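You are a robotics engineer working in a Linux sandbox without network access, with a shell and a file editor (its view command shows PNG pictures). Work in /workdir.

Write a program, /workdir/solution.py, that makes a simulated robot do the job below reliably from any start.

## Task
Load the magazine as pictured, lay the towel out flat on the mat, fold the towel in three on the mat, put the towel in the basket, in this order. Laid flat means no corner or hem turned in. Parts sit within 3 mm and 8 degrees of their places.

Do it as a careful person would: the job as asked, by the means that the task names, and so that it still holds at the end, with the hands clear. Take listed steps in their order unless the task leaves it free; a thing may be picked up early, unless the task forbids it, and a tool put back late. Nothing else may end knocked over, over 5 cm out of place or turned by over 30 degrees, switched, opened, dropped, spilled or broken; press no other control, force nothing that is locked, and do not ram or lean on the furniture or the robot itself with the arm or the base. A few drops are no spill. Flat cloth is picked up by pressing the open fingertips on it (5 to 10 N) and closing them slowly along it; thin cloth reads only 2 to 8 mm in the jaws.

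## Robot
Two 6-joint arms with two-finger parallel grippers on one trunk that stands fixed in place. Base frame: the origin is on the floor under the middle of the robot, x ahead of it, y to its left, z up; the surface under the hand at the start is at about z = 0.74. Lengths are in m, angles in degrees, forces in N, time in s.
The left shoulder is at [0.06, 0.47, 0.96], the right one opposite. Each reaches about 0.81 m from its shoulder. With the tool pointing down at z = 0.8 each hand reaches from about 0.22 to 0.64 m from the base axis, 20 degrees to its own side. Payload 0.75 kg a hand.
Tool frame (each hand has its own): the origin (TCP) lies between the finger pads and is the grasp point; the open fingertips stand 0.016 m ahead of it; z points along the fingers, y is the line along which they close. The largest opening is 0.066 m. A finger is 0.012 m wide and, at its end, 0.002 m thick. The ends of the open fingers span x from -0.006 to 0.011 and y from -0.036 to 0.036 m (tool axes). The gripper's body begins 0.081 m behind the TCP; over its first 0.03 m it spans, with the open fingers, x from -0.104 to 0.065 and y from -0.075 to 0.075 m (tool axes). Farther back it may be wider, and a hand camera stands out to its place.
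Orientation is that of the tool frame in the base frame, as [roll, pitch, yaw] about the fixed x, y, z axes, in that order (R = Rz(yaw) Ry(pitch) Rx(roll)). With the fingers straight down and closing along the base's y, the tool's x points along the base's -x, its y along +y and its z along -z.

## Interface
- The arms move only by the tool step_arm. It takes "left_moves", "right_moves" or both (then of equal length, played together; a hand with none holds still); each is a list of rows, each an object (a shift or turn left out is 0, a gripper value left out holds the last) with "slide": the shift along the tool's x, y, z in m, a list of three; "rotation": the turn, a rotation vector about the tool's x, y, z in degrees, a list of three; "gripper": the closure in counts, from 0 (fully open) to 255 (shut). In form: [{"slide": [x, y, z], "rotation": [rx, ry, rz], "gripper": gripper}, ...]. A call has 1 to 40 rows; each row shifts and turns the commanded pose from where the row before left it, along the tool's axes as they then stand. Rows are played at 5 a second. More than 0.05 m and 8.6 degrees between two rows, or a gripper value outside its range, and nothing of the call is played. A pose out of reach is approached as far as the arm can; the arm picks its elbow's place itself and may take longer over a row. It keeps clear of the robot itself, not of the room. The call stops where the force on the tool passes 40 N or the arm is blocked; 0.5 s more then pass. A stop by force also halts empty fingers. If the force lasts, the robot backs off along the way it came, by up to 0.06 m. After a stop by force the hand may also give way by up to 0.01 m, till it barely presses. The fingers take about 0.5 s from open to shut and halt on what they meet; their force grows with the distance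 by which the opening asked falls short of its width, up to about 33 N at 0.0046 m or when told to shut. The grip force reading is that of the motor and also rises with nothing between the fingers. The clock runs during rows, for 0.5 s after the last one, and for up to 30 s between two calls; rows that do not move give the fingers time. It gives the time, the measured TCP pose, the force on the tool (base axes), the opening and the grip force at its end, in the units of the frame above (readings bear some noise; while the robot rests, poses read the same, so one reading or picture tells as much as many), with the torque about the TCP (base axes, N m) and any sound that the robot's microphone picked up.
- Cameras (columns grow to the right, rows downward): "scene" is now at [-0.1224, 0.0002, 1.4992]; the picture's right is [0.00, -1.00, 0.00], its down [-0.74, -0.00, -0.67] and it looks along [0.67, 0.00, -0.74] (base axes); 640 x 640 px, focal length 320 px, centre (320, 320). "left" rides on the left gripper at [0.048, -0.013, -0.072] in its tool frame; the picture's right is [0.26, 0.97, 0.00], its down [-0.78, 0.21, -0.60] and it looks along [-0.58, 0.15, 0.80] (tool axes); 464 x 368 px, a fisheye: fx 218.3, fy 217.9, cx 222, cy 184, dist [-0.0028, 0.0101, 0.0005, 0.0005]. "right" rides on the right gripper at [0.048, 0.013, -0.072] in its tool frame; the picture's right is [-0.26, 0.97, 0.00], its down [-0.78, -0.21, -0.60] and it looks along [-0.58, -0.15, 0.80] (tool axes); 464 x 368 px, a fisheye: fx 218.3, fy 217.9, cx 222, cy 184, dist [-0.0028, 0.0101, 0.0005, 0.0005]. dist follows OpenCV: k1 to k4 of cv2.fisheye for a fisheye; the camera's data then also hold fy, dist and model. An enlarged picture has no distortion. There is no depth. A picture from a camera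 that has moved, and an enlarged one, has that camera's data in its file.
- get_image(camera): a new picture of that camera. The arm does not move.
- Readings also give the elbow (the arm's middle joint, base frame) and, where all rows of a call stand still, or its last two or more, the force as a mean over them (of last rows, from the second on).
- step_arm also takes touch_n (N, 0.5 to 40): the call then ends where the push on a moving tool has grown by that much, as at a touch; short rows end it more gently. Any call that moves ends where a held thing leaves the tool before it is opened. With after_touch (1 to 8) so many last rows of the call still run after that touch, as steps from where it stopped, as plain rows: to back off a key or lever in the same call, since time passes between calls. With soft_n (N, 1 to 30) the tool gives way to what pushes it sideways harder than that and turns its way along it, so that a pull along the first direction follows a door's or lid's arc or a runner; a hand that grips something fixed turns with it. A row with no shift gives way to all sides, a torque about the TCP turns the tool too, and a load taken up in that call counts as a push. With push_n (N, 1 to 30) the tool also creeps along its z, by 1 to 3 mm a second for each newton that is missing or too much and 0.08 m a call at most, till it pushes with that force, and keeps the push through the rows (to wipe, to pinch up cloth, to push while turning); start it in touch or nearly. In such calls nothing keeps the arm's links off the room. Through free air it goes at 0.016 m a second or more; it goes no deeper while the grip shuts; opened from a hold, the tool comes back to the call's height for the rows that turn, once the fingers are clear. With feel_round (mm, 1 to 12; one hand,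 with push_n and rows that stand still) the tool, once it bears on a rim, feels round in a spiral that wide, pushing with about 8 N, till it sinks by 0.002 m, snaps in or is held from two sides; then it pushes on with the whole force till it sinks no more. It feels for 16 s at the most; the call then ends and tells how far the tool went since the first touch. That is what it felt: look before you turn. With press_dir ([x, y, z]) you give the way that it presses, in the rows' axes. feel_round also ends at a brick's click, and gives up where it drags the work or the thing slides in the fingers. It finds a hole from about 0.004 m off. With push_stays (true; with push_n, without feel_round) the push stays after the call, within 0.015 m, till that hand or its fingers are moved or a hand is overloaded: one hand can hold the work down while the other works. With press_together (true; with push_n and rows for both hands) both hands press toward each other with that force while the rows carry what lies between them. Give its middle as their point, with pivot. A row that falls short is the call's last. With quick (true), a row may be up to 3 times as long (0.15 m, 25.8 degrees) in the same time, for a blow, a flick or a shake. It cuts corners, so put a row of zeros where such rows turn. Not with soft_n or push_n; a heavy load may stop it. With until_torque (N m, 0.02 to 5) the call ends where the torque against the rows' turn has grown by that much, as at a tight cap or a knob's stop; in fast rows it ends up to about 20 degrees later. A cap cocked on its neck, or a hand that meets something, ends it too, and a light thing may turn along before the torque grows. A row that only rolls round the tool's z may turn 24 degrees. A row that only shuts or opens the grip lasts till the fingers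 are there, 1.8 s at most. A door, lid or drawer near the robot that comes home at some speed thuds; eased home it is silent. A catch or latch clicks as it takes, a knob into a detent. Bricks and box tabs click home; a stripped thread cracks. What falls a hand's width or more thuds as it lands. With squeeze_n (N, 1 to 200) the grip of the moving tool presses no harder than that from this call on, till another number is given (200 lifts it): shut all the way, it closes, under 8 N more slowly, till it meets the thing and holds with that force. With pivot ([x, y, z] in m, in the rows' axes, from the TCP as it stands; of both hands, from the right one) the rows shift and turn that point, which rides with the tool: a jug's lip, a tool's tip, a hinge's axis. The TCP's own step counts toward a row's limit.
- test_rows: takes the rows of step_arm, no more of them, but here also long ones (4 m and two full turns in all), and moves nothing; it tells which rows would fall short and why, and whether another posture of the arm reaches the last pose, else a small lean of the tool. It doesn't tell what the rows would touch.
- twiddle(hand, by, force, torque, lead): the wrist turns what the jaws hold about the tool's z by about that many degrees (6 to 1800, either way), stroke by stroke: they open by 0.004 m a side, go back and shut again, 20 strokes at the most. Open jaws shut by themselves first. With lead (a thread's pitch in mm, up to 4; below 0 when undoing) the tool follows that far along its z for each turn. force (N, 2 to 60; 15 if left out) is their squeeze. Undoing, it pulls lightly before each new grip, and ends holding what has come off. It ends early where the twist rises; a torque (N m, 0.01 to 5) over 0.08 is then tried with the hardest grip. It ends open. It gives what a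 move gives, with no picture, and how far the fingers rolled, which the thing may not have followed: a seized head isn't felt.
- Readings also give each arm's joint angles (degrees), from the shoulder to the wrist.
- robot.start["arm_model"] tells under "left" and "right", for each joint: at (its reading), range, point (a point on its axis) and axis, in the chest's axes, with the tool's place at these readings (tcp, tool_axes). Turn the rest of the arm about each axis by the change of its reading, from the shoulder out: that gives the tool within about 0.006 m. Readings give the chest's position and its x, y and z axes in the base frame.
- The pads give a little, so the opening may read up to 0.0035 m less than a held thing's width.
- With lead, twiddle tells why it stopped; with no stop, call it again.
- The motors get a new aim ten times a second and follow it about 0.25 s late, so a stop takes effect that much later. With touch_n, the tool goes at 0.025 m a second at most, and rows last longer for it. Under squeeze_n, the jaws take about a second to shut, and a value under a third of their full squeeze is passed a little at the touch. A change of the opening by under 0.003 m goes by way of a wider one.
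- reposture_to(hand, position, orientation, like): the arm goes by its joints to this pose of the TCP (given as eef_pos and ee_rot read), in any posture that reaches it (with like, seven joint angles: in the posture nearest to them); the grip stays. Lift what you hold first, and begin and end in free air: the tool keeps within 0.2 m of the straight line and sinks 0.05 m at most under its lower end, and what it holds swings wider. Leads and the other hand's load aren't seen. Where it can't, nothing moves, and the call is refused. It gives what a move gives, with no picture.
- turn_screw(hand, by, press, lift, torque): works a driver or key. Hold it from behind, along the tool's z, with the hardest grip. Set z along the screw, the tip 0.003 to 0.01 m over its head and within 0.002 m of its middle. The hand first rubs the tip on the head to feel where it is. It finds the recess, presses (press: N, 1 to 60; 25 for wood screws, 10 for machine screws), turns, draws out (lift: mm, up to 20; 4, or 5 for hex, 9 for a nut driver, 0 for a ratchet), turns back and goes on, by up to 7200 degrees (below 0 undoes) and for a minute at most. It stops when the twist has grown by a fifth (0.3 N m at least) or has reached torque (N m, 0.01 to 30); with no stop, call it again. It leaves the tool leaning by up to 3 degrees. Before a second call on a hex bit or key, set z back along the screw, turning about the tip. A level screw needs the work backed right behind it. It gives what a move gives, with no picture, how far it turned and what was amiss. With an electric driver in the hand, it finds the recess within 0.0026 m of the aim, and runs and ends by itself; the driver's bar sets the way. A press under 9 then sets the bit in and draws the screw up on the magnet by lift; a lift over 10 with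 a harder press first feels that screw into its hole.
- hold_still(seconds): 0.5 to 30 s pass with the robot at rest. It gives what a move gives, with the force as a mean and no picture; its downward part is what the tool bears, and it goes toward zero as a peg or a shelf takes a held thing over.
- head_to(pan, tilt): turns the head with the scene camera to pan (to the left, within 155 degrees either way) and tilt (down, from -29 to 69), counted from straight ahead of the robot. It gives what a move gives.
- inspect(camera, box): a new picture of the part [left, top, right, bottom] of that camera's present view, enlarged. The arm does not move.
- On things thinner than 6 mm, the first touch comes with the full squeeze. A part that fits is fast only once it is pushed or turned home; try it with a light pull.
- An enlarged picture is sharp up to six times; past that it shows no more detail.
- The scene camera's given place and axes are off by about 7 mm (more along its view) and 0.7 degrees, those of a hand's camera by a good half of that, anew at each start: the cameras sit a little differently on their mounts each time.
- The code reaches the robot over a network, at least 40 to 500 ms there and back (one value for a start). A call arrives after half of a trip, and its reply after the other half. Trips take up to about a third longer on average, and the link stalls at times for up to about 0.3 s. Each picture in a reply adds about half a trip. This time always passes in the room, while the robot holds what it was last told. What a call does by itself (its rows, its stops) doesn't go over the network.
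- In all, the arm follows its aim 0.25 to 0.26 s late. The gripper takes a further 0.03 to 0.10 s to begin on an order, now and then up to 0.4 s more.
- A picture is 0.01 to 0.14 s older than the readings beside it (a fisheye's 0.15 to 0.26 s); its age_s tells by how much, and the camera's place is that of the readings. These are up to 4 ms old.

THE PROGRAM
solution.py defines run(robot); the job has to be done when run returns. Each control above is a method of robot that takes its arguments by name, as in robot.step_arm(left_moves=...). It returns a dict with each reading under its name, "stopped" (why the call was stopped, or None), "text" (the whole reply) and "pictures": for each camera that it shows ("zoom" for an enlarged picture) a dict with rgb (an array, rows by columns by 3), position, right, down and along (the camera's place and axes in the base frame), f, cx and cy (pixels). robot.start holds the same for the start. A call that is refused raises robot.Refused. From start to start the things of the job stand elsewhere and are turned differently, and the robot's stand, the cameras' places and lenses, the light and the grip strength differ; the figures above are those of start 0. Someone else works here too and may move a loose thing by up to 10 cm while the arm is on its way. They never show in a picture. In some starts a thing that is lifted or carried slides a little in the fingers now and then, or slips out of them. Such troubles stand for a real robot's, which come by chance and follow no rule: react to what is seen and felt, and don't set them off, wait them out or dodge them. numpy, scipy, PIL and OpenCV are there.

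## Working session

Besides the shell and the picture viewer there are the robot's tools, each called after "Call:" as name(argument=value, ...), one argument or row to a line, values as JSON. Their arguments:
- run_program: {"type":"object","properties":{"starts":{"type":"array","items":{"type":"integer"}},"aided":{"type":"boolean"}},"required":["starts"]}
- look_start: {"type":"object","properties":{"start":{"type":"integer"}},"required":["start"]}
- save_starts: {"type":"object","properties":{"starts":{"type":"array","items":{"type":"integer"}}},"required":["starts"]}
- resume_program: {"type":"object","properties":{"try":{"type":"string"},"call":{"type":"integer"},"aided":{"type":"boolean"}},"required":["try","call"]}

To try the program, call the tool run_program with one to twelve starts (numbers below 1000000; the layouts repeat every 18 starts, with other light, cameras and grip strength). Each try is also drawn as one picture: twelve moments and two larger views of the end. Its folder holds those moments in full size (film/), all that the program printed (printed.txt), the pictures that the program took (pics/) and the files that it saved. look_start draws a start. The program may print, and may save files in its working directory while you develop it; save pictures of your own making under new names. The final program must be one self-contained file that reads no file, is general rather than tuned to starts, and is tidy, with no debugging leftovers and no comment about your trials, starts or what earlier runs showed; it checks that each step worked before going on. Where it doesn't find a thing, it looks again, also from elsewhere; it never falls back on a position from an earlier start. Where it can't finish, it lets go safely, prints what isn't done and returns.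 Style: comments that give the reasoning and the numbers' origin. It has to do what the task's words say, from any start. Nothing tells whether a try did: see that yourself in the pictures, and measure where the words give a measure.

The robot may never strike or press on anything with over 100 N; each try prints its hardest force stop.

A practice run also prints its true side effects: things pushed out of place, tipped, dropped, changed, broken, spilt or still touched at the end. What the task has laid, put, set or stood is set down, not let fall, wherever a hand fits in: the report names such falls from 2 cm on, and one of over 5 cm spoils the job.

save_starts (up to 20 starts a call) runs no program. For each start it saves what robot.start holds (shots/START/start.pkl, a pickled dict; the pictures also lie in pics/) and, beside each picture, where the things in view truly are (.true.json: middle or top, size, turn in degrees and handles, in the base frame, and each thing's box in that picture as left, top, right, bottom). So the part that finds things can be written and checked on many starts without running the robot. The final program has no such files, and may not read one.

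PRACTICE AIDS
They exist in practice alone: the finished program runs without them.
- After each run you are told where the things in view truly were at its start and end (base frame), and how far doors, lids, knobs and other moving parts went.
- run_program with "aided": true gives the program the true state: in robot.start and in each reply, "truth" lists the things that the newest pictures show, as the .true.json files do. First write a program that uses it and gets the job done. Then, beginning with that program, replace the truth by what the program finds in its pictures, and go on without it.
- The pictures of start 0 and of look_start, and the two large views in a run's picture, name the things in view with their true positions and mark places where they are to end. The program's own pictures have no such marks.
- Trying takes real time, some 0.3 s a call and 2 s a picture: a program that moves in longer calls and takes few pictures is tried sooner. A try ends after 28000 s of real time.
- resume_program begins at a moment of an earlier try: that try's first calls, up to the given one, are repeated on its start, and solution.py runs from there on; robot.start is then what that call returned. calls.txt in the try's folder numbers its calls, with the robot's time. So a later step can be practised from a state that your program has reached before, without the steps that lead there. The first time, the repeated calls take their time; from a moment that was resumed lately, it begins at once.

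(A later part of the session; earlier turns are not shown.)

```bash
cd /workdir && cat src/a_geometry.py src/b_arm.py
```

```text
import re

import cv2
import numpy as np
from scipy import ndimage
from scipy.optimize import least_squares
from scipy.spatial.distance import cdist
from scipy.spatial.transform import Rotation

# ----------------------------------------------------------------------------
# Geometry and cameras
# ----------------------------------------------------------------------------

TABLE_Z = 0.740                 # the task gives the working surface's height
MAT_Z = TABLE_Z + 0.004         # the mat is a 4 mm sheet ...
MAT_SIDE = 0.36                 # ... and square, which makes it the calibration target
UP = np.array([0.0, 0.0, 1.0])
DOWN = np.diag([-1.0, 1.0, -1.0])   # fingers straight down, closing along the base's y


class Trouble(Exception):
    """A step could not be done or did not work."""


class OutOfReach(Trouble):
    """The arm has no posture for a pose."""


def norm(v, axis=-1):
    return np.linalg.norm(v, axis=axis)


def unit(v):
    v = np.asarray(v, float)
    return v / np.maximum(norm(v), 1e-12)[..., None]


def at_height(p, z):
    return np.array([p[0], p[1], z])


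def heading(v):
    """Direction of a vector on the table, in degrees."""
    return np.degrees(np.arctan2(v[1], v[0]))


def direction(angle):
    return np.array([np.cos(np.radians(angle)), np.sin(np.radians(angle)), 0.0])


def wrap(angle, period=360):
    return (angle + period / 2) % period - period / 2


def turn(vector):
    """Rotation matrix of a rotation vector in radians."""
    return cv2.Rodrigues(np.asarray(vector, float))[0]


def turn_vector(R):
    return Rotation.from_matrix(R).as_rotvec()


def rot_y(a):
    c, s = np.cos(a), np.sin(a)
    return np.array([[c, 0, s], [0, 1, 0], [-s, 0, c]])


def rot_z(a):
    c, s = np.cos(a), np.sin(a)
    return np.array([[c, -s, 0], [s, c, 0], [0, 0, 1]])


def pointing(yaw, lean=0.0):
    """Tool axes with level jaws: the hand's camera looks towards `yaw`, and the
    fingers lean from straight down towards that side by `lean` (degrees)."""
    return rot_z(np.radians(yaw)) @ rot_y(np.radians(-lean)) @ DOWN


def yaw_of(R):
    """The yaw that tool axes have when their fingers are swung straight down."""
    return heading(R[:, 1] - R[2, 1] / (R[2, 2] - 1) * R[:, 2]) - 90


def sample(image, pixels):
    """Bilinear samples of an image at any array of (column, row); 0 outside."""
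    flat = pixels.reshape(-1, 2).astype(np.float32)
    count = len(flat)
    grid = np.vstack([flat, np.zeros((1024 - count % 1024, 2), np.float32)]).reshape(-1, 1024, 2)
    out = cv2.remap(image, grid, None, cv2.INTER_LINEAR)
    return out.reshape(-1, *image.shape[2:])[:count].reshape(pixels.shape[:-1] + image.shape[2:])


def blur(image, sigma):
    return cv2.GaussianBlur(image.astype(np.float32), (0, 0), sigma)


def disc(radius):
    return cv2.getStructuringElement(cv2.MORPH_ELLIPSE, (2 * radius + 1, 2 * radius + 1))


def outlines(mask):
    found = cv2.findContours(mask.astype(np.uint8), cv2.RETR_EXTERNAL, cv2.CHAIN_APPROX_NONE)[0]
    return [c[:, 0] for c in sorted(found, key=cv2.contourArea, reverse=True)]


def robust(residuals):
    """Residuals whose squares sum to the Cauchy loss, so that outliers count little."""
    return np.sign(residuals) * np.sqrt(np.log1p(residuals ** 2))


class View:
    """A picture with its camera: place p, axes R (columns: right, down, along) and lens."""

    def __init__(self, picture):
        self.rgb = np.asarray(picture["rgb"], np.uint8)
        self.p = np.array(picture["position"], float)
        u, _, vt = np.linalg.svd(np.array([picture[k] for k in ("right", "down", "along")], float).T)
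        self.R = u @ vt
        self.f = np.array([picture["f"], picture.get("fy", picture["f"])], float)
        # The given centre counts from the picture's corner, arrays from the first pixel's middle.
        self.c = np.array([picture["cx"], picture["cy"]], float) - 0.5
        self.dist = picture["dist"] if picture.get("model") == "fisheye" else None

    def _stretch(self, angle):
        k, s = self.dist, angle * angle
        return 1 + s * (k[0] + s * (k[1] + s * (k[2] + s * k[3])))

    def project(self, points):
        q = (np.asarray(points, float) - self.p) @ self.R
        if self.dist is None:
            return self.c + self.f * q[..., :2] / np.maximum(q[..., 2:], 1e-4)
        r = np.maximum(norm(q[..., :2]), 1e-9)
        angle = np.arctan2(r, q[..., 2])
        return self.c + self.f * q[..., :2] * (angle * self._stretch(angle) / r)[..., None]

    def bearings(self, pixels):
        """Unit rays through pixels, in the camera's own axes."""
        m = (np.asarray(pixels, float) - self.c) / self.f
        if self.dist is None:
            return unit(np.concatenate([m, np.ones_like(m[..., :1])], -1))
        r = np.maximum(norm(m), 1e-9)
        angle = r
        for _ in range(6):
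            angle = r / self._stretch(angle)
        return np.concatenate([m * (np.sin(angle) / r)[..., None], np.cos(angle)[..., None]], -1)

    def rays(self, pixels):
        return self.bearings(pixels) @ self.R.T

    def on_plane(self, pixels, z):
        """Where the rays through pixels meet the level plane at height z."""
        d = self.rays(pixels)
        return self.p + d * ((z - self.p[2]) / d[..., 2])[..., None]

    def inside(self, pixels, margin=0):
        size = np.array(self.rgb.shape[1::-1])
        return np.all((pixels >= margin) & (pixels <= size - 1 - margin), axis=-1)


class Plan:
    """A square grid on a level plane, for redrawing a picture as seen from above."""

    def __init__(self, centre, half, cell):
        self.cell = cell
        self.size = int(round(2 * half / cell)) + 1
        self.origin = np.array([centre[0] - half, centre[1] - half])

    def points(self, cells, z):
        cells = np.asarray(cells, float)
        return np.concatenate([self.origin + cells * self.cell, np.full_like(cells[..., :1], z)], -1)

    def cells(self, points):
        return (np.asarray(points, float)[..., :2] - self.origin) / self.cell

    def grid(self, z):
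        return self.points(np.dstack(np.meshgrid(np.arange(self.size), np.arange(self.size))), z)

    def draw(self, view, z, image=None):
        pixels = view.project(self.grid(z)).astype(np.float32)
        return cv2.remap(view.rgb if image is None else image, pixels, None, cv2.INTER_LINEAR)


class Rectangle:
    """A level rectangle: its middle, the heading of its first side and both side lengths."""

    def __init__(self, centre, yaw, size):
        self.centre, self.yaw, self.size = np.array(centre, float), yaw, np.array(size, float)
        self.axes = np.array([direction(yaw), direction(yaw + 90)])

    def point(self, local):
        return self.centre + np.asarray(local, float) @ self.axes

    def local(self, points):
        return (np.asarray(points, float) - self.centre) @ self.axes.T

    def corners(self):
        return self.point(np.array([[1, 1], [1, -1], [-1, -1], [-1, 1]]) * self.size / 2)

    def outside(self, points):
        """How far points lie outside the rectangle; below 0 inside."""
        return np.max(np.abs(self.local(points)) - self.size / 2, axis=-1)


# ----------------------------------------------------------------------------
# The arms
# ----------------------------------------------------------------------------

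# All poses below are those of the point between the finger ends. In the tool's axes the
# ends stand 0.016 ahead of the TCP and span x from -0.006 to 0.011 (robot's data).
FINGER_END = np.array([0.0025, 0.0, 0.016])
CAMERA_MOUNT = np.array([0.0483, -0.0128, -0.0724])     # the left hand's; the right's is mirrored
MAX_OPENING = 0.066
ROW_TIME = 0.2


class Arm:
    """Kinematics of one arm, and the errors that lie between its readings and its true pose.

    Joint angles are in radians and signed alike for both arms, so that the tool's axes are
    Rz(a0) Ry(a1 + a2) Rz(a3) Ry(a4) Rz(a5).
    """

    def __init__(self, name, start):
        model = start["arm_model"][name]
        used = [0, 1, 3, 4, 5, 6]           # the model's third joint is a fixed dummy
        self.name, self.side = name, 1 if name == "left" else -1
        self.signs = np.array([-self.side, 1, 1, -self.side, 1, -self.side])
        self.limits = np.sort(np.radians(np.array(model["range"])[used]) * self.signs[:, None], axis=1)
        shoulder, elbow, wrist = (np.array(model["point"][j]) for j in (1, 3, 5))
        self.shoulder = shoulder + start["chest position"]
        self.upper, self.fore = norm(elbow - shoulder), norm(wrist - elbow)
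        self.hand = norm(np.array(model["tcp"]) - wrist)
        # The upper arm is cranked: it leans further than the shoulder's angle says.
        forward = direction(self.signs[0] * model["at"][0])
        self.crank = (np.arctan2((elbow - shoulder) @ forward, (elbow - shoulder)[2])
                      - np.radians(model["at"][1]))
        # Stay 12 degrees short of the stretched elbow, where small errors have no answer.
        self.limits[2, 0] = self.crank + np.radians(12)
        self.offsets = np.zeros(6)          # true minus read joint angles
        self.shift = np.zeros(3)            # the shoulder's error in the mat's frame
        self.mount = np.zeros(6)            # the camera's error on its mount (shift, turn)
        # The TCP's reading is about a millimetre off the place that is given for the camera
        # on its mount; it is brought into line with that.
        self.bias, self.camera = np.zeros(3), View(start["pictures"][name])
        self.read(start)
        self.bias = self.tcp[0] + self.tcp[1] @ (CAMERA_MOUNT * [1, self.side, 1]) - self.camera.p
        self.read(start)
        # From here on this is the camera in the tool's axes.
        self.camera.p, self.camera.R = CAMERA_MOUNT * [1, self.side, 1] - FINGER_END, self.tcp[1].T @ self.camera.R
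        self.command = self.chain(self.joints)[:2]      # the pose that the rows build on
        self.goal = self.joints + self.offsets          # the true joints last aimed for
        self.drift = np.zeros(6)            # the way each joint last moved, -1 to 1
        self.trim = np.zeros(6)             # what fine positioning has added to the command

    def read(self, reply):
        coarse = np.radians(np.delete(reply[self.name + "_joint angles"], 2)) * self.signs
        R = Rotation.from_euler("xyz", reply[self.name + "_ee_rot"], degrees=True).as_matrix()
        self.tcp = reply[self.name + "_eef_pos"] - self.bias, R
        # The pose is read more finely than the joints: one least-squares step carries that over.
        p, R_coarse, axes, points = self.chain(coarse)
        jacobian = np.vstack([np.cross(axes, p - points).T / 1e-4, axes.T / 1e-3, np.eye(6) / 1e-3])
        error = np.r_[(self.tcp[0] - p) / 1e-4, turn_vector(R @ R_coarse.T) / 1e-3, np.zeros(6)]
        self.joints = coarse + np.linalg.lstsq(jacobian, error, rcond=None)[0]
        self.opening = reply[self.name + "_grip_width"]
        self.force = np.array(reply[self.name + "_contact_force"], float)

    def chain(self, a):
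        """TCP, tool axes, and each joint's axis with a point on it."""
        waist = rot_z(a[0])
        fore = waist @ rot_y(a[1] + a[2])
        rolled = fore @ rot_z(a[3])
        R = rolled @ rot_y(a[4]) @ rot_z(a[5])
        elbow = self.shoulder + self.upper * (waist @ rot_y(a[1] + self.crank))[:, 2]
        wrist = elbow + self.fore * fore[:, 2]
        axes = np.array([UP, waist[:, 1], waist[:, 1], fore[:, 2], rolled[:, 1], R[:, 2]])
        points = np.array([self.shoulder, self.shoulder, elbow, wrist, wrist, wrist])
        return wrist + self.hand * R[:, 2], R, axes, points

    def pose_of(self, true_joints):
        p, R = self.chain(true_joints)[:2]
        return p + self.shift + R @ FINGER_END, R

    def pose(self):
        """Where the finger ends truly are."""
        return self.pose_of(self.joints + self.offsets)

    def aim(self):
        """Where the finger ends were last sent."""
        return self.pose_of(self.goal)

    def solve(self, p, R, near=None):
        """True joints for a pose. The wrist's posture is the one nearest to `near`;
        without it, the one with the forearm rolled least."""
        reach = np.asarray(p, float) - R @ FINGER_END - self.hand * R[:, 2] - self.shift - self.shoulder
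        cosine = (reach @ reach - self.upper ** 2 - self.fore ** 2) / (2 * self.upper * self.fore)
        if abs(cosine) >= 1:
            raise OutOfReach("the %s arm is too short" % self.name)
        bend = np.arccos(cosine)
        lean = (np.arctan2(norm(reach[:2]), reach[2])
                - np.arctan2(self.fore * np.sin(bend), self.upper + self.fore * cosine))
        waist = np.arctan2(reach[1], reach[0])
        W = (rot_z(waist) @ rot_y(lean + bend)).T @ R
        a = np.array([waist, lean - self.crank, bend + self.crank, np.arctan2(W[1, 2], W[0, 2]),
                      np.arccos(np.clip(W[2, 2], -1, 1)), np.arctan2(W[2, 1], -W[2, 0])])
        both = a, wrap(a * [1, 1, 1, 1, -1, 1] + [0, 0, 0, np.pi, 0, np.pi], 2 * np.pi)
        if near is None:
            a = min(both, key=lambda b: abs(b[3]))
        else:
            a = min((near + wrap(b - near, 2 * np.pi) for b in both), key=lambda b: norm(b - near))
        # A few degrees are kept free for the friction allowance; the shoulder sags towards its end.
        margin = np.radians([4, 1, 0, 4, 4, 4])
        if np.any(a - self.offsets < self.limits[:, 0] + margin) or np.any(a - self.offsets > self.limits[:, 1] - margin):
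            raise OutOfReach("a joint of the %s arm is at its end" % self.name)
        return a

    def reaches(self, p, R):
        try:
            self.solve(p, R)
        except OutOfReach:
            return False
        return True

    def leaned_out(self, p, R, most=50):
        """R with the fingers leaned away from the shoulder just enough to reach p, or None.
        1 cm of reach is kept in hand for corrections."""
        outward = unit(at_height(p - self.shoulder, 0))
        for lean in range(0, most + 1, 2):
            leaned = turn(np.radians(lean) * np.cross(outward, UP)) @ R
            if self.reaches(p + 0.01 * outward, leaned):
                return leaned
        return None

    def lag(self, a, drift):
        """Command minus resting angle for joints that have moved the way `drift` says.

        A joint sags under the weight beyond it (link masses estimated from the arm's size) and
        sticks within a band that grows with that load. The degrees below are a linear fit of
        the resting errors to that torque and the direction of approach.
        """
        p, R, axes, points = self.chain(a)
        weights = [(0.8, (points[1] + points[2]) / 2), (0.7, (points[2] + points[3]) / 2), (0.9, p - 0.13 * R[:, 2])]
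        load = np.array([sum(9.81 * mass * (axes[j] @ np.cross(points[j] - centre, UP))
                             for mass, centre in weights[min(max(j, 1), 3) - 1:]) for j in range(6)])
        middle = np.array([0, -0.09, -0.34, 0, 0.05, 0]) - [0, 0.183, 0, 2.0, 0.7, 0] * load
        band = np.array([0.15, 0.5, 0.37, 0.05, 0.17, 0.15]) + [0, 0.085, 0, 0, 0, 0] * np.abs(load)
        return np.radians(middle + drift * band)

    def command_for(self, true_joints, drift):
        """The TCP command that brings the arm to rest at these joints."""
        a = true_joints - self.offsets + self.lag(true_joints, drift) + self.trim
        a[2] = max(a[2], self.crank + np.radians(9))
        return self.chain(a)[:2]

    def place_camera(self, p, R, joints, errors=None):
        """A hand camera's true place and axes from those that were read at `joints`."""
        offsets, shift, mount = errors or (self.offsets, self.shift, self.mount)
        (p0, R0), (p1, R1) = self.chain(joints)[:2], self.chain(joints + offsets)[:2]
        change = R1 @ R0.T
        return p1 + shift + change @ (p + R @ mount[:3] - p0), change @ R @ turn(mount[3:])


def rows_between(start, end, count, opening):
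    """`count` equal rows that carry the commanded pose from `start` to `end`."""
    (p0, R), (p1, R1) = start, end
    spin = turn_vector(R.T @ R1) / count
    grip = {} if opening is None else {"gripper": int(np.clip(round(255 * (1 - opening / MAX_OPENING)), 0, 255))}
    rows = []
    for _ in range(count):
        # Rounded, so that a row which is meant to stand still does.
        rows.append({"slide": (R.T @ (p1 - p0) / count).round(7).tolist(), "rotation": np.degrees(spin).round(5).tolist(), **grip})
        R = R @ turn(spin)
    return rows


class Rig:
    """The robot, moved and seen in true coordinates."""

    def __init__(self, robot):
        self.robot = robot
        self.left, self.right = Arm("left", robot.start), Arm("right", robot.start)
        self.arms = (self.left, self.right)
        self.scene = None                   # the latest whole picture of the head's camera
        self.head_fix = np.zeros(3), np.eye(3)
        self.reply = robot.start

    def take(self, reply):
        self.reply = reply
        for arm in self.arms:
            arm.read(reply)
        return reply

    # --- motion ---

    def anchor(self, arm, joints=None):
        """Make the commanded pose known again, by sending the arm to where it is, or to true joints."""
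        joints, arm.trim = arm.joints + arm.offsets if joints is None else joints, np.zeros(6)
        p, R = arm.command_for(joints, np.zeros(6))
        self.take(self.robot.reposture_to(
            hand=arm.name, position=p.tolist(),
            orientation=Rotation.from_matrix(R).as_euler("xyz", degrees=True).tolist(),
            like=np.insert(np.degrees((joints - arm.offsets) * arm.signs), 2, 0).tolist()))
        arm.command, arm.goal, arm.drift = (p, R), joints, np.zeros(6)

    def leg(self, arm, start, end, count, swing):
        """True joints along one leg: a straight line, or with `swing` even turns of the joints.
        A swing's end may name, third, the joints whose posture it is to have."""
        shares = np.arange(1, count + 1) / count
        if swing:
            return [start + share * (arm.solve(*end) - start) for share in shares]
        p0, R0 = arm.pose_of(start)
        spin = turn_vector(R0.T @ end[1])
        path = [start]
        for share in shares:
            path.append(arm.solve(p0 + share * (end[0] - p0), R0 @ turn(share * spin), path[-1]))
        return path[1:]

    def move(self, paths, speed=0.2, swing=False, opening=None, rows=0, rest=0, persist=False):
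        """Take arms through their waypoints (p, R) in step; returns why it stopped, or None.

        `opening` is set at the start, or evenly along the way if each leg is to last at least
        `rows`. `rest` rows stand still at the end.
        """
        tracks = {arm: [arm.goal] for arm in paths}
        for index in range(len(next(iter(paths.values())))):
            ends = {arm: path[index] for arm, path in paths.items()}
            count = max(rows, 1)
            for arm, end in ends.items():
                start = tracks[arm][-1]
                sweep = np.abs(self.leg(arm, start, end, 1 if swing else 6, swing)[-1] - start).max()
                # 7 degrees a row keep every joint within its speed.
                count = max(count, norm(end[0] - arm.pose_of(start)[0]) / (speed * ROW_TIME), np.degrees(sweep) / 7)
            for arm, end in ends.items():
                tracks[arm] += self.leg(arm, tracks[arm][-1], end, int(np.ceil(count)), swing)
        for arm, track in tracks.items():
            if np.abs(track[-1] - track[0]).max() > np.radians(8):
                arm.trim = np.zeros(6)      # it holds only near the place where it was found
        last = len(track) - 1

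        def opened(arm, k):
            if opening is None or k > (last if rows else 1):
                return None
            return arm.opening + (opening - arm.opening) * k / last if rows else opening

        return self.play([{arm: (track[min(k, last)], opened(arm, k)) for arm, track in tracks.items()}
                          for k in range(1, last + rest + 1)], persist)

    def go(self, arm, p, R=None, **options):
        return self.move({arm: [(np.asarray(p, float), arm.aim()[1] if R is None else R)]}, **options)

    def grip(self, arm, opening, rest):
        return self.play([{arm: (arm.goal, opening)}] + [{arm: (arm.goal, None)}] * rest)

    def play(self, steps, persist=False):
        """Turn steps {arm: (true joints, opening)} into rows, with an allowance for each joint's
        friction, and play them. The robot stops whenever something slips from between the
        fingers; with `persist`, as for cloth, the rest is played all the same."""
        arms, lines = list(steps[0]), []
        now = {arm: (arm.command, arm.goal, arm.drift) for arm in arms}
        for index, step in enumerate(steps):
            following, parts = {}, 1
            for arm, (joints, _) in step.items():
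                command, goal, drift = now[arm]
                # A joint counts as having turned round after a quarter of a degree.
                drift = np.clip(drift + np.degrees(joints - goal) / 0.125, -1, 1)
                target = arm.command_for(joints, drift)
                following[arm] = target, joints, drift
                parts = max(parts, norm(target[0] - command[0]) / 0.049,
                            np.degrees(norm(turn_vector(command[1].T @ target[1]))) / 8.4)
            rows = [rows_between(now[arm][0], following[arm][0], int(np.ceil(parts)), step[arm][1]) for arm in arms]
            lines += [(index, line) for line in zip(*rows)]
            now = following
        size = int(np.ceil(len(lines) / np.ceil(len(lines) / 40)))
        for first in range(0, len(lines), size):
            call = lines[first:first + size]
            reply = self.take(self.robot.step_arm(**{arm.name + "_moves": [line[k] for _, line in call] for k, arm in enumerate(arms)}))
            reason = reply["stopped"] or next((text for key, text in reply.items() if "short" in key), None)
            if reason:
                for arm in arms:
                    self.anchor(arm)
                slip = re.search(r"row (\d+).*left the tool", reason)
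                if persist and slip:
                    index = call[min(int(slip[1]), len(call)) - 1][0]
                    return self.play(steps[index + 1:] or steps[-1:], persist)
                return reason
        for arm in arms:
            arm.command, arm.goal, arm.drift = now[arm]
            # Past a straight wrist the robot may have chosen another posture.
            if np.abs(arm.joints + arm.offsets - arm.goal).max() > np.radians(15):
                log('POSTURE',arm.name,np.degrees(arm.goal).round(),np.degrees(arm.joints).round())
                arm.goal = arm.joints + arm.offsets
        return None

    def correct(self, arm):
        """Add what each joint still lacks to its command; good while they go on the same way."""
        arm.trim += np.clip(arm.goal - arm.offsets - arm.joints, -0.01, 0.01)

    # --- pictures ---

    def _correct(self, view, arm):
        if arm is None:
            view.p, view.R = view.p + self.head_fix[0], self.head_fix[1] @ view.R
        else:
            view.raw = view.p, view.R, arm.joints
            view.p, view.R = arm.place_camera(*view.raw)
        return view

    def look(self, arm=None):
        """A whole picture from a hand's camera, or without an arm from the head's."""
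        name = arm.name if arm else "scene"
        view = self._correct(View(self.robot.get_image(camera=name)["pictures"][name]), arm)
        if arm is None:
            self.scene = view
        return view

    def enlarge(self, box, arm=None):
        reply = self.robot.inspect(camera=arm.name if arm else "scene", box=[int(round(b)) for b in box])
        return self._correct(View(reply["pictures"]["zoom"]), arm)

    def look_at(self, points):
        """The head's enlarged picture of the smallest square that shows all these points."""
        pixels = self.scene.project(points)
        low, high = pixels.min(0), pixels.max(0)
        width = self.scene.rgb.shape[1]
        half = min((high - low).max() / 2, width / 2)
        centre = np.clip((low + high) / 2, half, width - half)
        return self.enlarge([*(centre - half), *(centre + half)])

    def look_over(self, centre, half):
        """The head's enlarged picture of a level square."""
        return self.look_at(Rectangle(centre, 0, [2 * half, 2 * half]).corners())

    def close_up(self, arm, point, radius):
        """A hand's enlarged picture of the space around a point."""
        p, R = arm.pose()
        point = R.T @ (point - p)
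        half = min(arm.camera.f[0] * radius / norm(point - arm.camera.p), 150)
        centre = np.clip(arm.camera.project(point), half, np.array(arm.camera.rgb.shape[1::-1]) - half)
        return self.enlarge([*(centre - half), *(centre + half)], arm)
```

```bash
cd /workdir && cat src/d_room.py src/f_towel.py
```

```text
# ----------------------------------------------------------------------------
# The things that stand on the table, and keeping the hands clear of them
# ----------------------------------------------------------------------------

# The magazine's measures, triangulated from the head's and a hand's pictures.
CUP_COUNT = 10
CUP_RING = 0.047                # from the pin to a cup's middle
CUP_OUTER, CUP_INNER = 0.0121, 0.0090
CUP_FLOOR_Z, CUP_RIM_Z = TABLE_Z + 0.023, TABLE_Z + 0.034
POST_Z, PIN_Z = TABLE_Z + 0.049, TABLE_Z + 0.074
PLATE_SIDE, PLATE_Z = 0.137, TABLE_Z + 0.010
# The instruction card leans back, and the basket is a shallow tray (measured likewise).
CARD_WIDTH, CARD_HEIGHT, CARD_LEAN = 0.42, 0.27, np.radians(25)
BASKET_SIZE, BASKET_RIM_Z = (0.35, 0.16), TABLE_Z + 0.04
# The robot's own trunk: front and top as test_rows reports them, with 1 cm to spare.
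TRUNK_X, TRUNK_Z = 0.17, 0.872


def box_points(xs, ys, zs, step=0.014):
    axes = [np.linspace(a, b, int(np.ceil((b - a) / step)) + 1) for a, b in (xs, ys, zs)]
    points = np.stack(np.meshgrid(*axes), -1).reshape(-1, 3)
    return points[np.any((points == points.min(0)) | (points == points.max(0)), axis=1)]


# The hand's body in the tool's axes, from the finger ends, as its side views show it:
# the jaws' rail, the camera, the housing opposite it, and the wrist.
HAND_BODY = np.vstack([box_points((-0.028, 0.024), (-0.077, 0.077), (-0.122, -0.088)),
                       box_points((0.035, 0.061), (-0.022, 0.022), (-0.110, -0.087)),
                       box_points((-0.118, -0.060), (-0.025, 0.025), (-0.155, -0.109)),
                       box_points((-0.042, 0.030), (-0.030, 0.030), (-0.240, -0.120), 0.03)])


def finger_points(opening):
    """Points on both wedge-shaped fingers, in the tool's axes from the finger ends."""
    return np.array([[x, sign * (opening / 2 + y), -d] for d in np.arange(0, 0.09, 0.005) for sign in (-1, 1)
                     for x in np.linspace(-0.006 - 0.37 * min(d, 0.07), 0.006 + 0.2 * min(d, 0.07), 4)
                     for y in (0.11 * d, 0.002 + 0.42 * min(d, 0.06))])


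def edge_search(view, image, points, normals, reach, signed):
    """Look across a model's outline, up to `reach` pixels, for the strongest edge.

    `normals` point out of the outline. A signed edge must get lighter that way.
    Returns the edge pixels, the normals in the picture and the edges' contrast.
    """
    pixels = view.project(points)
    tangent = unit(view.project(points + 1e-4 * np.cross(normals, points - view.p)) - pixels)
    across = tangent[:, ::-1] * [-1, 1]
    across *= np.sign(np.sum(across * (view.project(points + 1e-4 * normals) - pixels), 1))[:, None]
    steps = np.arange(-reach - 1, reach + 1.01, 0.5)
    profile = sample(image, pixels[:, None] + steps[:, None] * across[:, None])
    slope = profile[:, 4:] - profile[:, :-4]
    slope = slope if signed else norm(slope)
    weight = np.maximum(slope - 0.7 * slope.max(1, keepdims=True), 0) ** 2
    offset = weight @ steps[2:-2] / (weight.sum(1) + 1e-9)
    return pixels + offset[:, None] * across, across, slope.max(1) * view.inside(pixels, reach + 2)


def fit_outline(view, image, outline, start, spread, reaches, contrast, signed=True):
    """Adjust a model's parameters till its outline lies on the picture's edges.

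    `outline(x)` gives points and outward normals, `spread` how far each parameter is trusted,
    `reaches` the shrinking search widths in m. Returns x and the share of the outline found.
    """
    x, spread = np.array(start, float), np.array(spread, float)
    scale = view.f[0] / norm(outline(x)[0].mean(0) - view.p)        # pixels per m
    for reach in reaches:
        reach = max(reach * scale, 2.0)
        edges, across, strength = edge_search(view, image, *outline(x), reach, signed)
        seen = strength > contrast

        def misses(x):
            return np.sum((view.project(outline(x)[0]) - edges) * across, 1)[seen]

        x = x + spread * least_squares(
            lambda step: np.r_[robust(misses(x + spread * step) / (0.25 * reach)), (x - start) / spread + step],
            np.zeros(len(x)), method="lm").x
    return x, np.sum(np.abs(misses(x)) < max(0.0004 * scale, 0.8)) / len(seen)


def place_outline(view, points, normals, reach, signed):
    """The level shift, up to `reach`, that lays an outline on the picture's edges, and the share
    of it found. A signed outline has the darker red inside; any other, some change of colour."""
    image = np.log(blur(view.rgb[..., 0] if signed else view.rgb, 1.2) + 20)
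    steps = np.arange(-reach, reach + 1e-6, 0.0005)
    shifts = np.array([[a, b, 0] for a in steps for b in steps])
    inner, outer = (sample(image, view.project(points + shifts[:, None] + step * normals)) for step in (-0.0006, 0.0006))
    contrast = np.minimum(outer - inner if signed else norm(outer - inner), 0.4).mean(1)
    x, share = fit_outline(view, image, lambda x: (points + [*x, 0], normals), shifts[contrast.argmax(), :2],
                           [0.005, 0.005], (0.001, 0.001), 0.1 if signed else 0.04, signed)
    return np.array([*x, 0]), share


def blueness(rgb):
    r, g, b = np.moveaxis(blur(rgb, 0.8), -1, 0)
    return (b - r) / (b + r + 20)


class Magazine:
    """The magazine's place. Cups are numbered counter-clockwise."""

    def __init__(self, x, y, yaw):
        self.centre, self.yaw = np.array([x, y, CUP_FLOOR_Z]), yaw
        self.cups = self.centre + CUP_RING * np.array([direction(yaw + 36 * k + 18) for k in range(CUP_COUNT)])


def cup_edges(view, magazine):
    """The dark cups' edges against the light disc: the cup of each edge point, the point's
    offset from that cup's floor, and its normal towards the light side."""
    round_ = np.array([direction(a) for a in range(0, 360, 15)])
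    cups, offsets, normals = [], [], []
    for k, cup in enumerate(magazine.cups):
        facing = round_ @ unit(at_height(view.p - cup, 0))
        # Against the disc one sees the rim's far side and the foot's near side; inside a cup
        # the floor is bounded by the rim's near side and the foot's far side.
        for radius, z, outward, near in ((CUP_OUTER, CUP_RIM_Z - 0.001, 1, -1), (CUP_OUTER, CUP_FLOOR_Z + 0.001, 1, 1),
                                         (CUP_INNER - 0.0004, CUP_RIM_Z - 0.001, -1, 1), (CUP_INNER, CUP_FLOOR_Z - 0.001, -1, -1)):
            part = round_[facing * near > 0.6]
            offsets.append(radius * part + (z - CUP_FLOOR_Z) * UP)
            normals.append(outward * part)
            cups += [k] * len(part)
    return np.array(cups), np.vstack(offsets), np.vstack(normals)


def fit_magazine(view, guess, reaches=(0.003, 0.002, 0.001, 0.001)):
    """The magazine that lays the cups' edges on the picture's, and the share of edges found."""
    cups, offsets, normals = cup_edges(view, guess)
    x, share = fit_outline(view, blur(view.rgb[..., 0], 0.8), lambda x: (Magazine(*x).cups[cups] + offsets, normals),
                           [*guess.centre[:2], guess.yaw], [0.01, 0.01, 10], reaches, 10)
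    return Magazine(*x), share


def find_magazine(rig):
    """The light disc ringed with dark cups on a blue plate, on the left arm's side."""
    plan = Plan([0.55, 0.3], 0.4, 0.003)
    top = plan.draw(rig.scene, CUP_FLOOR_Z)
    light, blue = np.log(blur(top[..., 0], 0.8) + 10), blueness(top)
    offsets = np.dstack(np.meshgrid(*[np.arange(-25, 26) * plan.cell] * 2))
    radius, sector = norm(offsets), np.degrees(np.arctan2(offsets[..., 1], offsets[..., 0])) // 45 % 8

    def mean(image, where):
        return cv2.filter2D(image, -1, (where / where.sum()).astype(np.float32))

    ring = (radius > 0.038) & (radius < 0.062)
    lightest = np.max([mean(light, ring & (sector == k)) for k in range(8)], axis=0)
    score = np.minimum(mean(light, radius < 0.03) - lightest, 4 * mean(blue, radius > 0.038) + 0.2)
    steps = np.arange(-0.016, 0.0161, 0.002)
    shifts = np.array([[a, b, 0] for a in steps for b in steps])
    for _ in range(3):
        cell = cv2.minMaxLoc(score)[3]
        centre = plan.points(cell, CUP_FLOOR_Z)
        view = rig.look_over(centre, 0.09)
        # Try places and turns around the find, and refine the one with the most contrast at its edges.
        red, best = blur(view.rgb[..., 0], 2), (-np.inf,)
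        for yaw in range(-18, 18, 3):
            guess = Magazine(*centre[:2], yaw)
            cups, offsets, normals = cup_edges(view, guess)
            edges = guess.cups[cups] + offsets + shifts[:, None]
            contrast = (sample(red, view.project(edges + 0.0015 * normals))
                        - sample(red, view.project(edges - 0.0015 * normals))).mean(1)
            best = max(best, (contrast.max(), *(centre + shifts[contrast.argmax()])[:2], yaw))
        magazine, share = fit_magazine(view, Magazine(*best[1:]))
        if share > 0.28:
            rims = np.array([direction(a) * 0.0105 + (CUP_RIM_Z - CUP_FLOOR_Z) * UP for a in range(0, 360, 30)])
            tint = sample(blueness(view.rgb), view.project(magazine.cups[:, None] + rims)).mean(1)
            magazine.blue = tint > np.median(tint)
            return magazine
        cv2.circle(score, cell, 25, -9, -1)
    raise Trouble("the magazine was not found")


def best_placing(image, plan, pattern, yaws):
    """Where, and at which turn, a pattern of weights over (along, across) fits a plan best."""
    reach = int(0.24 / plan.cell)
    offsets = np.dstack(np.meshgrid(*[np.arange(-reach, reach + 1) * plan.cell] * 2))
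    best = (-np.inf,)
    for yaw in yaws:
        weights = pattern(offsets @ direction(yaw)[:2], offsets @ direction(yaw + 90)[:2]).astype(np.float32)
        _, value, _, cell = cv2.minMaxLoc(cv2.filter2D(image, -1, weights / np.abs(weights).sum()))
        best = max(best, (value, yaw, cell))
    return best[0], plan.points(best[2], TABLE_Z), best[1]


def find_card(view, mat):
    """The card's foot: a long straight step from the table to white paper, beyond the mat's middle."""
    plan = Plan([mat.centre[0] + 0.25, mat.centre[1] + 0.15], 0.45, 0.003)
    light = np.log(blur(plan.draw(view, TABLE_Z).min(2), 0.7) + 10)
    light[plan.grid(0)[..., 0] < mat.centre[0] + 0.08] = np.median(light)
    _, centre, yaw = best_placing(light, plan, lambda u, v: np.sign(u) * (np.abs(u) < 0.009) * (np.abs(v) < CARD_WIDTH / 2),
                                  np.arange(-30, 30.1, 1.5))
    return Rectangle(centre, yaw, [0, CARD_WIDTH])


def find_basket(view):
    """The blue tray on the right arm's side, as the rectangle of its rim, or None."""
    plan = Plan([0.6, -0.42], 0.42, 0.004)
    blue = blueness(view.rgb)
    length, width = BASKET_SIZE

    def tray(u, v):
        outside = np.maximum(np.abs(u) - length / 2, np.abs(v) - width / 2)
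        return 1.0 * (outside < 0) - 1.5 * (outside > 0.015) * (outside < 0.05)

    value, centre, yaw = best_placing(plan.draw(view, BASKET_RIM_Z - 0.02, blue), plan, tray, range(-180, 0, 4))
    if value < 0.04:
        return None
    rough = Rectangle(centre, yaw, BASKET_SIZE)
    everywhere = np.dstack(np.meshgrid(*map(np.arange, view.rgb.shape[1::-1])))
    near = rough.outside(view.on_plane(everywhere, BASKET_RIM_Z - 0.02)) < 0.035
    inside, around = np.median(blue[near]), np.percentile(blue[near], 10)
    mask = cv2.morphologyEx((near & (blue > (inside + around) / 2)).astype(np.uint8), cv2.MORPH_CLOSE, disc(3))
    seen = outlines(mask)[0]
    # The box and the blue patch must reach equally far in every direction of the picture.
    ways = np.array([direction(a)[:2] for a in range(0, 360, 5)]).T

    def misses(x):
        corners = Rectangle([x[0], x[1], TABLE_Z], x[2], BASKET_SIZE).corners()
        box = view.project(np.vstack([corners, corners + (BASKET_RIM_Z - TABLE_Z) * UP]))
        return robust(((box @ ways).max(0) - (seen @ ways).max(0)) / 2)

    x = least_squares(misses, [*centre[:2], yaw], x_scale=[0.01, 0.01, 2]).x
    return Rectangle([x[0], x[1], TABLE_Z], x[2], BASKET_SIZE)


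class Room:
    """What stands on the table."""

    def __init__(self, rig, mat):
        self.mat = mat
        self.card = find_card(rig.scene, mat)
        self.magazine = find_magazine(rig)
        self.basket = find_basket(rig.scene)
        self.posts = []             # loose round things as (middle, radius, height of the top, its edge's rounding)

    def gap(self, points, skip=None):
        """The least distance of any of the points from a thing, below 0 inside one.
        A loose thing that stands at `skip` is left out."""
        z, centre = points[:, 2], self.magazine.centre
        behind, along = self.card.local(points).T
        gaps = [np.max([(z - TABLE_Z) * np.sin(CARD_LEAN) - behind * np.cos(CARD_LEAN),
                        np.abs(along) - CARD_WIDTH / 2, z - TABLE_Z - CARD_HEIGHT], axis=0),
                np.maximum(Rectangle(centre, self.magazine.yaw, [PLATE_SIDE] * 2).outside(points), z - PLATE_Z),
                np.maximum(points[:, 0] - TRUNK_X, z - TRUNK_Z)]
        if self.basket is not None:
            gaps.append(np.maximum(np.abs(self.basket.outside(points) + 0.003) - 0.003, z - BASKET_RIM_Z))
        posts = [post for post in self.posts if skip is None or norm((post[0] - skip)[:2]) > 0.01]
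        posts += [(centre, 0.062, CUP_FLOOR_Z, 0), (centre, 0.011, POST_Z, 0), (centre, 0.005, PIN_Z, 0.002)]
        for middle, radius, top, rounding in posts:
            beyond = np.array([norm((points - middle)[:, :2]) - radius, z - top]) + rounding
            gaps.append(norm(np.maximum(beyond, 0), 0) + np.minimum(beyond.max(0), 0) - rounding)
        return np.min(gaps)

    def clearance(self, p, R, opening, skip=None):
        """How far a hand at this pose stays from everything. The body, whose place is
        known less well than the fingers', counts as 4 mm larger."""
        body = p + HAND_BODY @ R.T
        return min(self.gap(p + finger_points(opening) @ R.T, skip),
                   self.gap(body) - 0.004, body[:, 2].min() - MAT_Z - 0.004)

    def passable(self, arm, joints, poses, opening, skip=None, margin=0.002):
        """Whether an arm can go from these joints along straight lines through the poses."""
        try:
            for p, R in poses:
                p0, R0 = arm.pose_of(joints)
                spin = turn_vector(R0.T @ R)
                count = int(max(norm(p - p0) / 0.03, norm(spin) / 0.25)) + 1
                for share in np.arange(1, count + 1) / count:
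                    pose = p0 + share * (p - p0), R0 @ turn(share * spin)
                    joints, before = arm.solve(*pose, joints), joints
                    if np.abs(joints - before).max() > 1 or self.clearance(*pose, opening, skip) < margin:
                        return False
        except OutOfReach:
            return False
        return True


def travel(rig, room, arm, p, R, opening, lowest=TABLE_Z + 0.085):
    """Take an empty hand up, across and down to a pose, as low as the things in its way allow."""
    p0, R0 = arm.aim()
    if norm(p - p0) < 0.03 and norm(turn_vector(R0.T @ R)) < 0.1:
        return rig.go(arm, p, R, speed=0.1, opening=opening)
    for z in lowest + np.array([0, 0.05, 0.11, 0.18]):
        # Away from the table the fingers stand as the arm reaches best.
        up, over = at_height(p0, max(z, p0[2])), at_height(p, max(z, p[2]))
        ends = [(up, arm.leaned_out(up, R0)), (over, arm.leaned_out(over, R))]
        if any(end[1] is None for end in ends):
            continue
        # The joints turn evenly between the two, into the posture that leads down to the pose.
        try:
            start, end = arm.solve(*ends[0], arm.goal), rig.leg(arm, arm.solve(p, R), ends[1], 8, False)[-1]
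        except OutOfReach:
            continue
        if all(room.clearance(*arm.pose_of(start + share * (end - start)), MAX_OPENING) > 0.005
               for share in np.linspace(0, 1, 15)):
            if up[2] > p0[2] + 0.001:
                rig.move({arm: [(*ends[0], arm.goal)]}, speed=0.15, swing=np.abs(start - arm.goal).max() > 1)
            rig.move({arm: [(*ends[1], end)]}, speed=0.25, swing=True, opening=opening)
            if np.abs(arm.goal - end).max() > np.radians(15):
                rig.anchor(arm, end)
            return rig.go(arm, p, R, speed=0.12, rest=1) if over[2] > p[2] + 0.001 else None
    raise Trouble("the %s hand has no free way" % arm.name)


def withdraw(rig, room, arm):
    """Take an empty hand out of the head's view."""
    p, R = parked(arm)
    if norm(arm.aim()[0] - p) > 0.01:
        travel(rig, room, arm, p, R, MAX_OPENING)


# ----------------------------------------------------------------------------
# Seeing the towel
# ----------------------------------------------------------------------------

TOWEL_SIDE = 0.296              # measured on the mat, laid flat
CLOTH_Z = MAT_Z + 0.002
TABLE_EDGE = 0.215              # from the mat's middle towards the robot
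RED = 0.2                       # the towel's redness is about 0.5, that of all else near 0


def redness(rgb):
    r, g, b = np.moveaxis(blur(rgb, 0.7), -1, 0)
    return (r - np.maximum(g, b)) / (r + 25)


class Corner:
    """A point of the towel's outline: its angle, and the two legs with their straight lengths."""

    def __init__(self, outline, index):
        self.point, self.legs, self.lengths = outline[index], [], []
        ahead = np.roll(outline, -index, 0)
        middles = []
        for side in (ahead[:330], ahead[::-1][:330]):
            # A line through the 25 mm next to the tip, extended as far as it stays within 2.5 mm.
            length = 29
            for _ in range(3):
                middle = side[4:length].mean(0)
                leg = np.linalg.svd(side[4:length] - middle, full_matrices=False)[2][0]
                leg *= np.sign(leg @ (side[length - 1] - side[0]))
                off = np.abs(np.cross(leg, side[4:] - middle)[:, 2]) > 0.0025
                straight = 4 + (off.argmax() if off.any() else len(off))
                length = max(straight, 29)
            middles.append(middle)
            self.legs.append(leg)
            self.lengths.append(straight * 0.001)
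        self.angle = np.degrees(np.arccos(np.clip(self.legs[0] @ self.legs[1], -1, 1)))
        self.inward = unit(self.legs[0] + self.legs[1])
        # How far along each leg the fingers that take it keep from the tip: at least half their width and 3 mm.
        self.margins = 0.009, 0.009

    def led_by(self, way, margins=None):
        """This corner, with the leg first that runs more nearly along `way`."""
        self.margins = margins or self.margins
        if self.legs[0] @ way < self.legs[1] @ way:
            self.legs, self.lengths = self.legs[::-1], self.lengths[::-1]
        return self


class Cloth:
    """The towel's outline on the table, as one picture shows it: a point every millimetre."""

    def __init__(self, view, centre, half, cell=0.001):
        self.plan = plan = Plan(centre, half, cell)
        self.top = plan.draw(view, CLOTH_Z)
        red = cv2.morphologyEx((plan.draw(view, CLOTH_Z, redness(view.rgb)) > RED).astype(np.uint8), cv2.MORPH_OPEN, disc(1))
        found = outlines(red)
        self.share = cv2.contourArea(found[0]) * (plan.cell / TOWEL_SIDE) ** 2 if found else 0     # of the flat towel's area
        if self.share < 0.005:
            raise Trouble("the towel is not in sight")
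        self.mask = cv2.fillPoly(np.zeros_like(red), found[:1], 1)
        self.centre = plan.points(np.argwhere(self.mask).mean(0)[::-1], CLOTH_Z)
        points = plan.points(ndimage.gaussian_filter1d(found[0].astype(float), 1.2, axis=0, mode="wrap"), CLOTH_Z)
        way = np.r_[0, np.cumsum(norm(np.diff(points, axis=0)))]
        self.outline = np.array([np.interp(np.arange(0, way[-1], 0.001), way, c) for c in points.T]).T
        # Corners are the sharpest outward bends, judged over 12 mm to either side.
        before, after = (unit(np.roll(self.outline, k, 0) - self.outline) for k in (12, -12))
        bend = np.sum(before * after, 1) - 2 * (self.depth(self.outline + 0.006 * unit(before + after)) < 0)
        peaks = (bend > np.cos(np.radians(140))) & (bend == ndimage.maximum_filter1d(bend, 25, mode="wrap"))
        seen = view.inside(view.project(self.outline), 6) & (np.abs(self.outline - centre)[:, :2].max(1) < half - 0.005)
        self.corners = [Corner(self.outline, k) for k in np.flatnonzero(peaks & seen)]

    def depth(self, points):
        """How far points lie inside the outline; below 0 outside."""
        signed = ndimage.distance_transform_edt(self.mask) - ndimage.distance_transform_edt(1 - self.mask)
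        return sample((signed * self.plan.cell).astype(np.float32), self.plan.cells(points))

    def unevenness(self, point, radius):
        """The spread of brightness on the cloth round a point. Flat cloth is evenly lit."""
        inner = cv2.erode(self.mask, disc(4)) > 0
        near = inner & (norm(self.plan.grid(CLOTH_Z) - at_height(point, CLOTH_Z)) < radius)
        return np.log(blur(self.top[..., 0], 1.5)[near] + 10).std() if near.sum() > 20 else 1.0

    def doubt(self, corner):
        """Low for a real corner: a right angle with straight legs and flat cloth inside."""
        return abs(corner.angle - 90) / 100 + 3 * self.unevenness(corner.point, 0.04) - 3 * min(*corner.lengths, 0.05)

    def box(self):
        """The smallest rectangle round the outline. Its first axis is the one that points ahead."""
        centre, size, yaw = cv2.minAreaRect((self.outline[:, :2] * 1000).astype(np.float32))
        turns = int(round(yaw / 90))
        return Rectangle([centre[0] / 1000, centre[1] / 1000, MAT_Z], yaw - 90 * turns, np.roll(size, turns) / 1000)

    def hems(self):
        """The distances between the outline's four outermost points, and the diagonals as sides."""
        box = self.box()
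        tips = self.outline[np.argmax(self.outline @ (box.corners() - box.centre).T, axis=0)]
        return norm(tips - np.roll(tips, 1, 0)), norm(tips[:2] - tips[2:]) / np.sqrt(2)

    def farthest(self, measure):
        """The corner at the outline's greatest value of a measure."""
        index = int(np.argmax(measure(self.outline)))
        near = [corner for corner in self.corners if norm(corner.point - self.outline[index]) < 0.012]
        return near[0] if near else Corner(self.outline, index)
```

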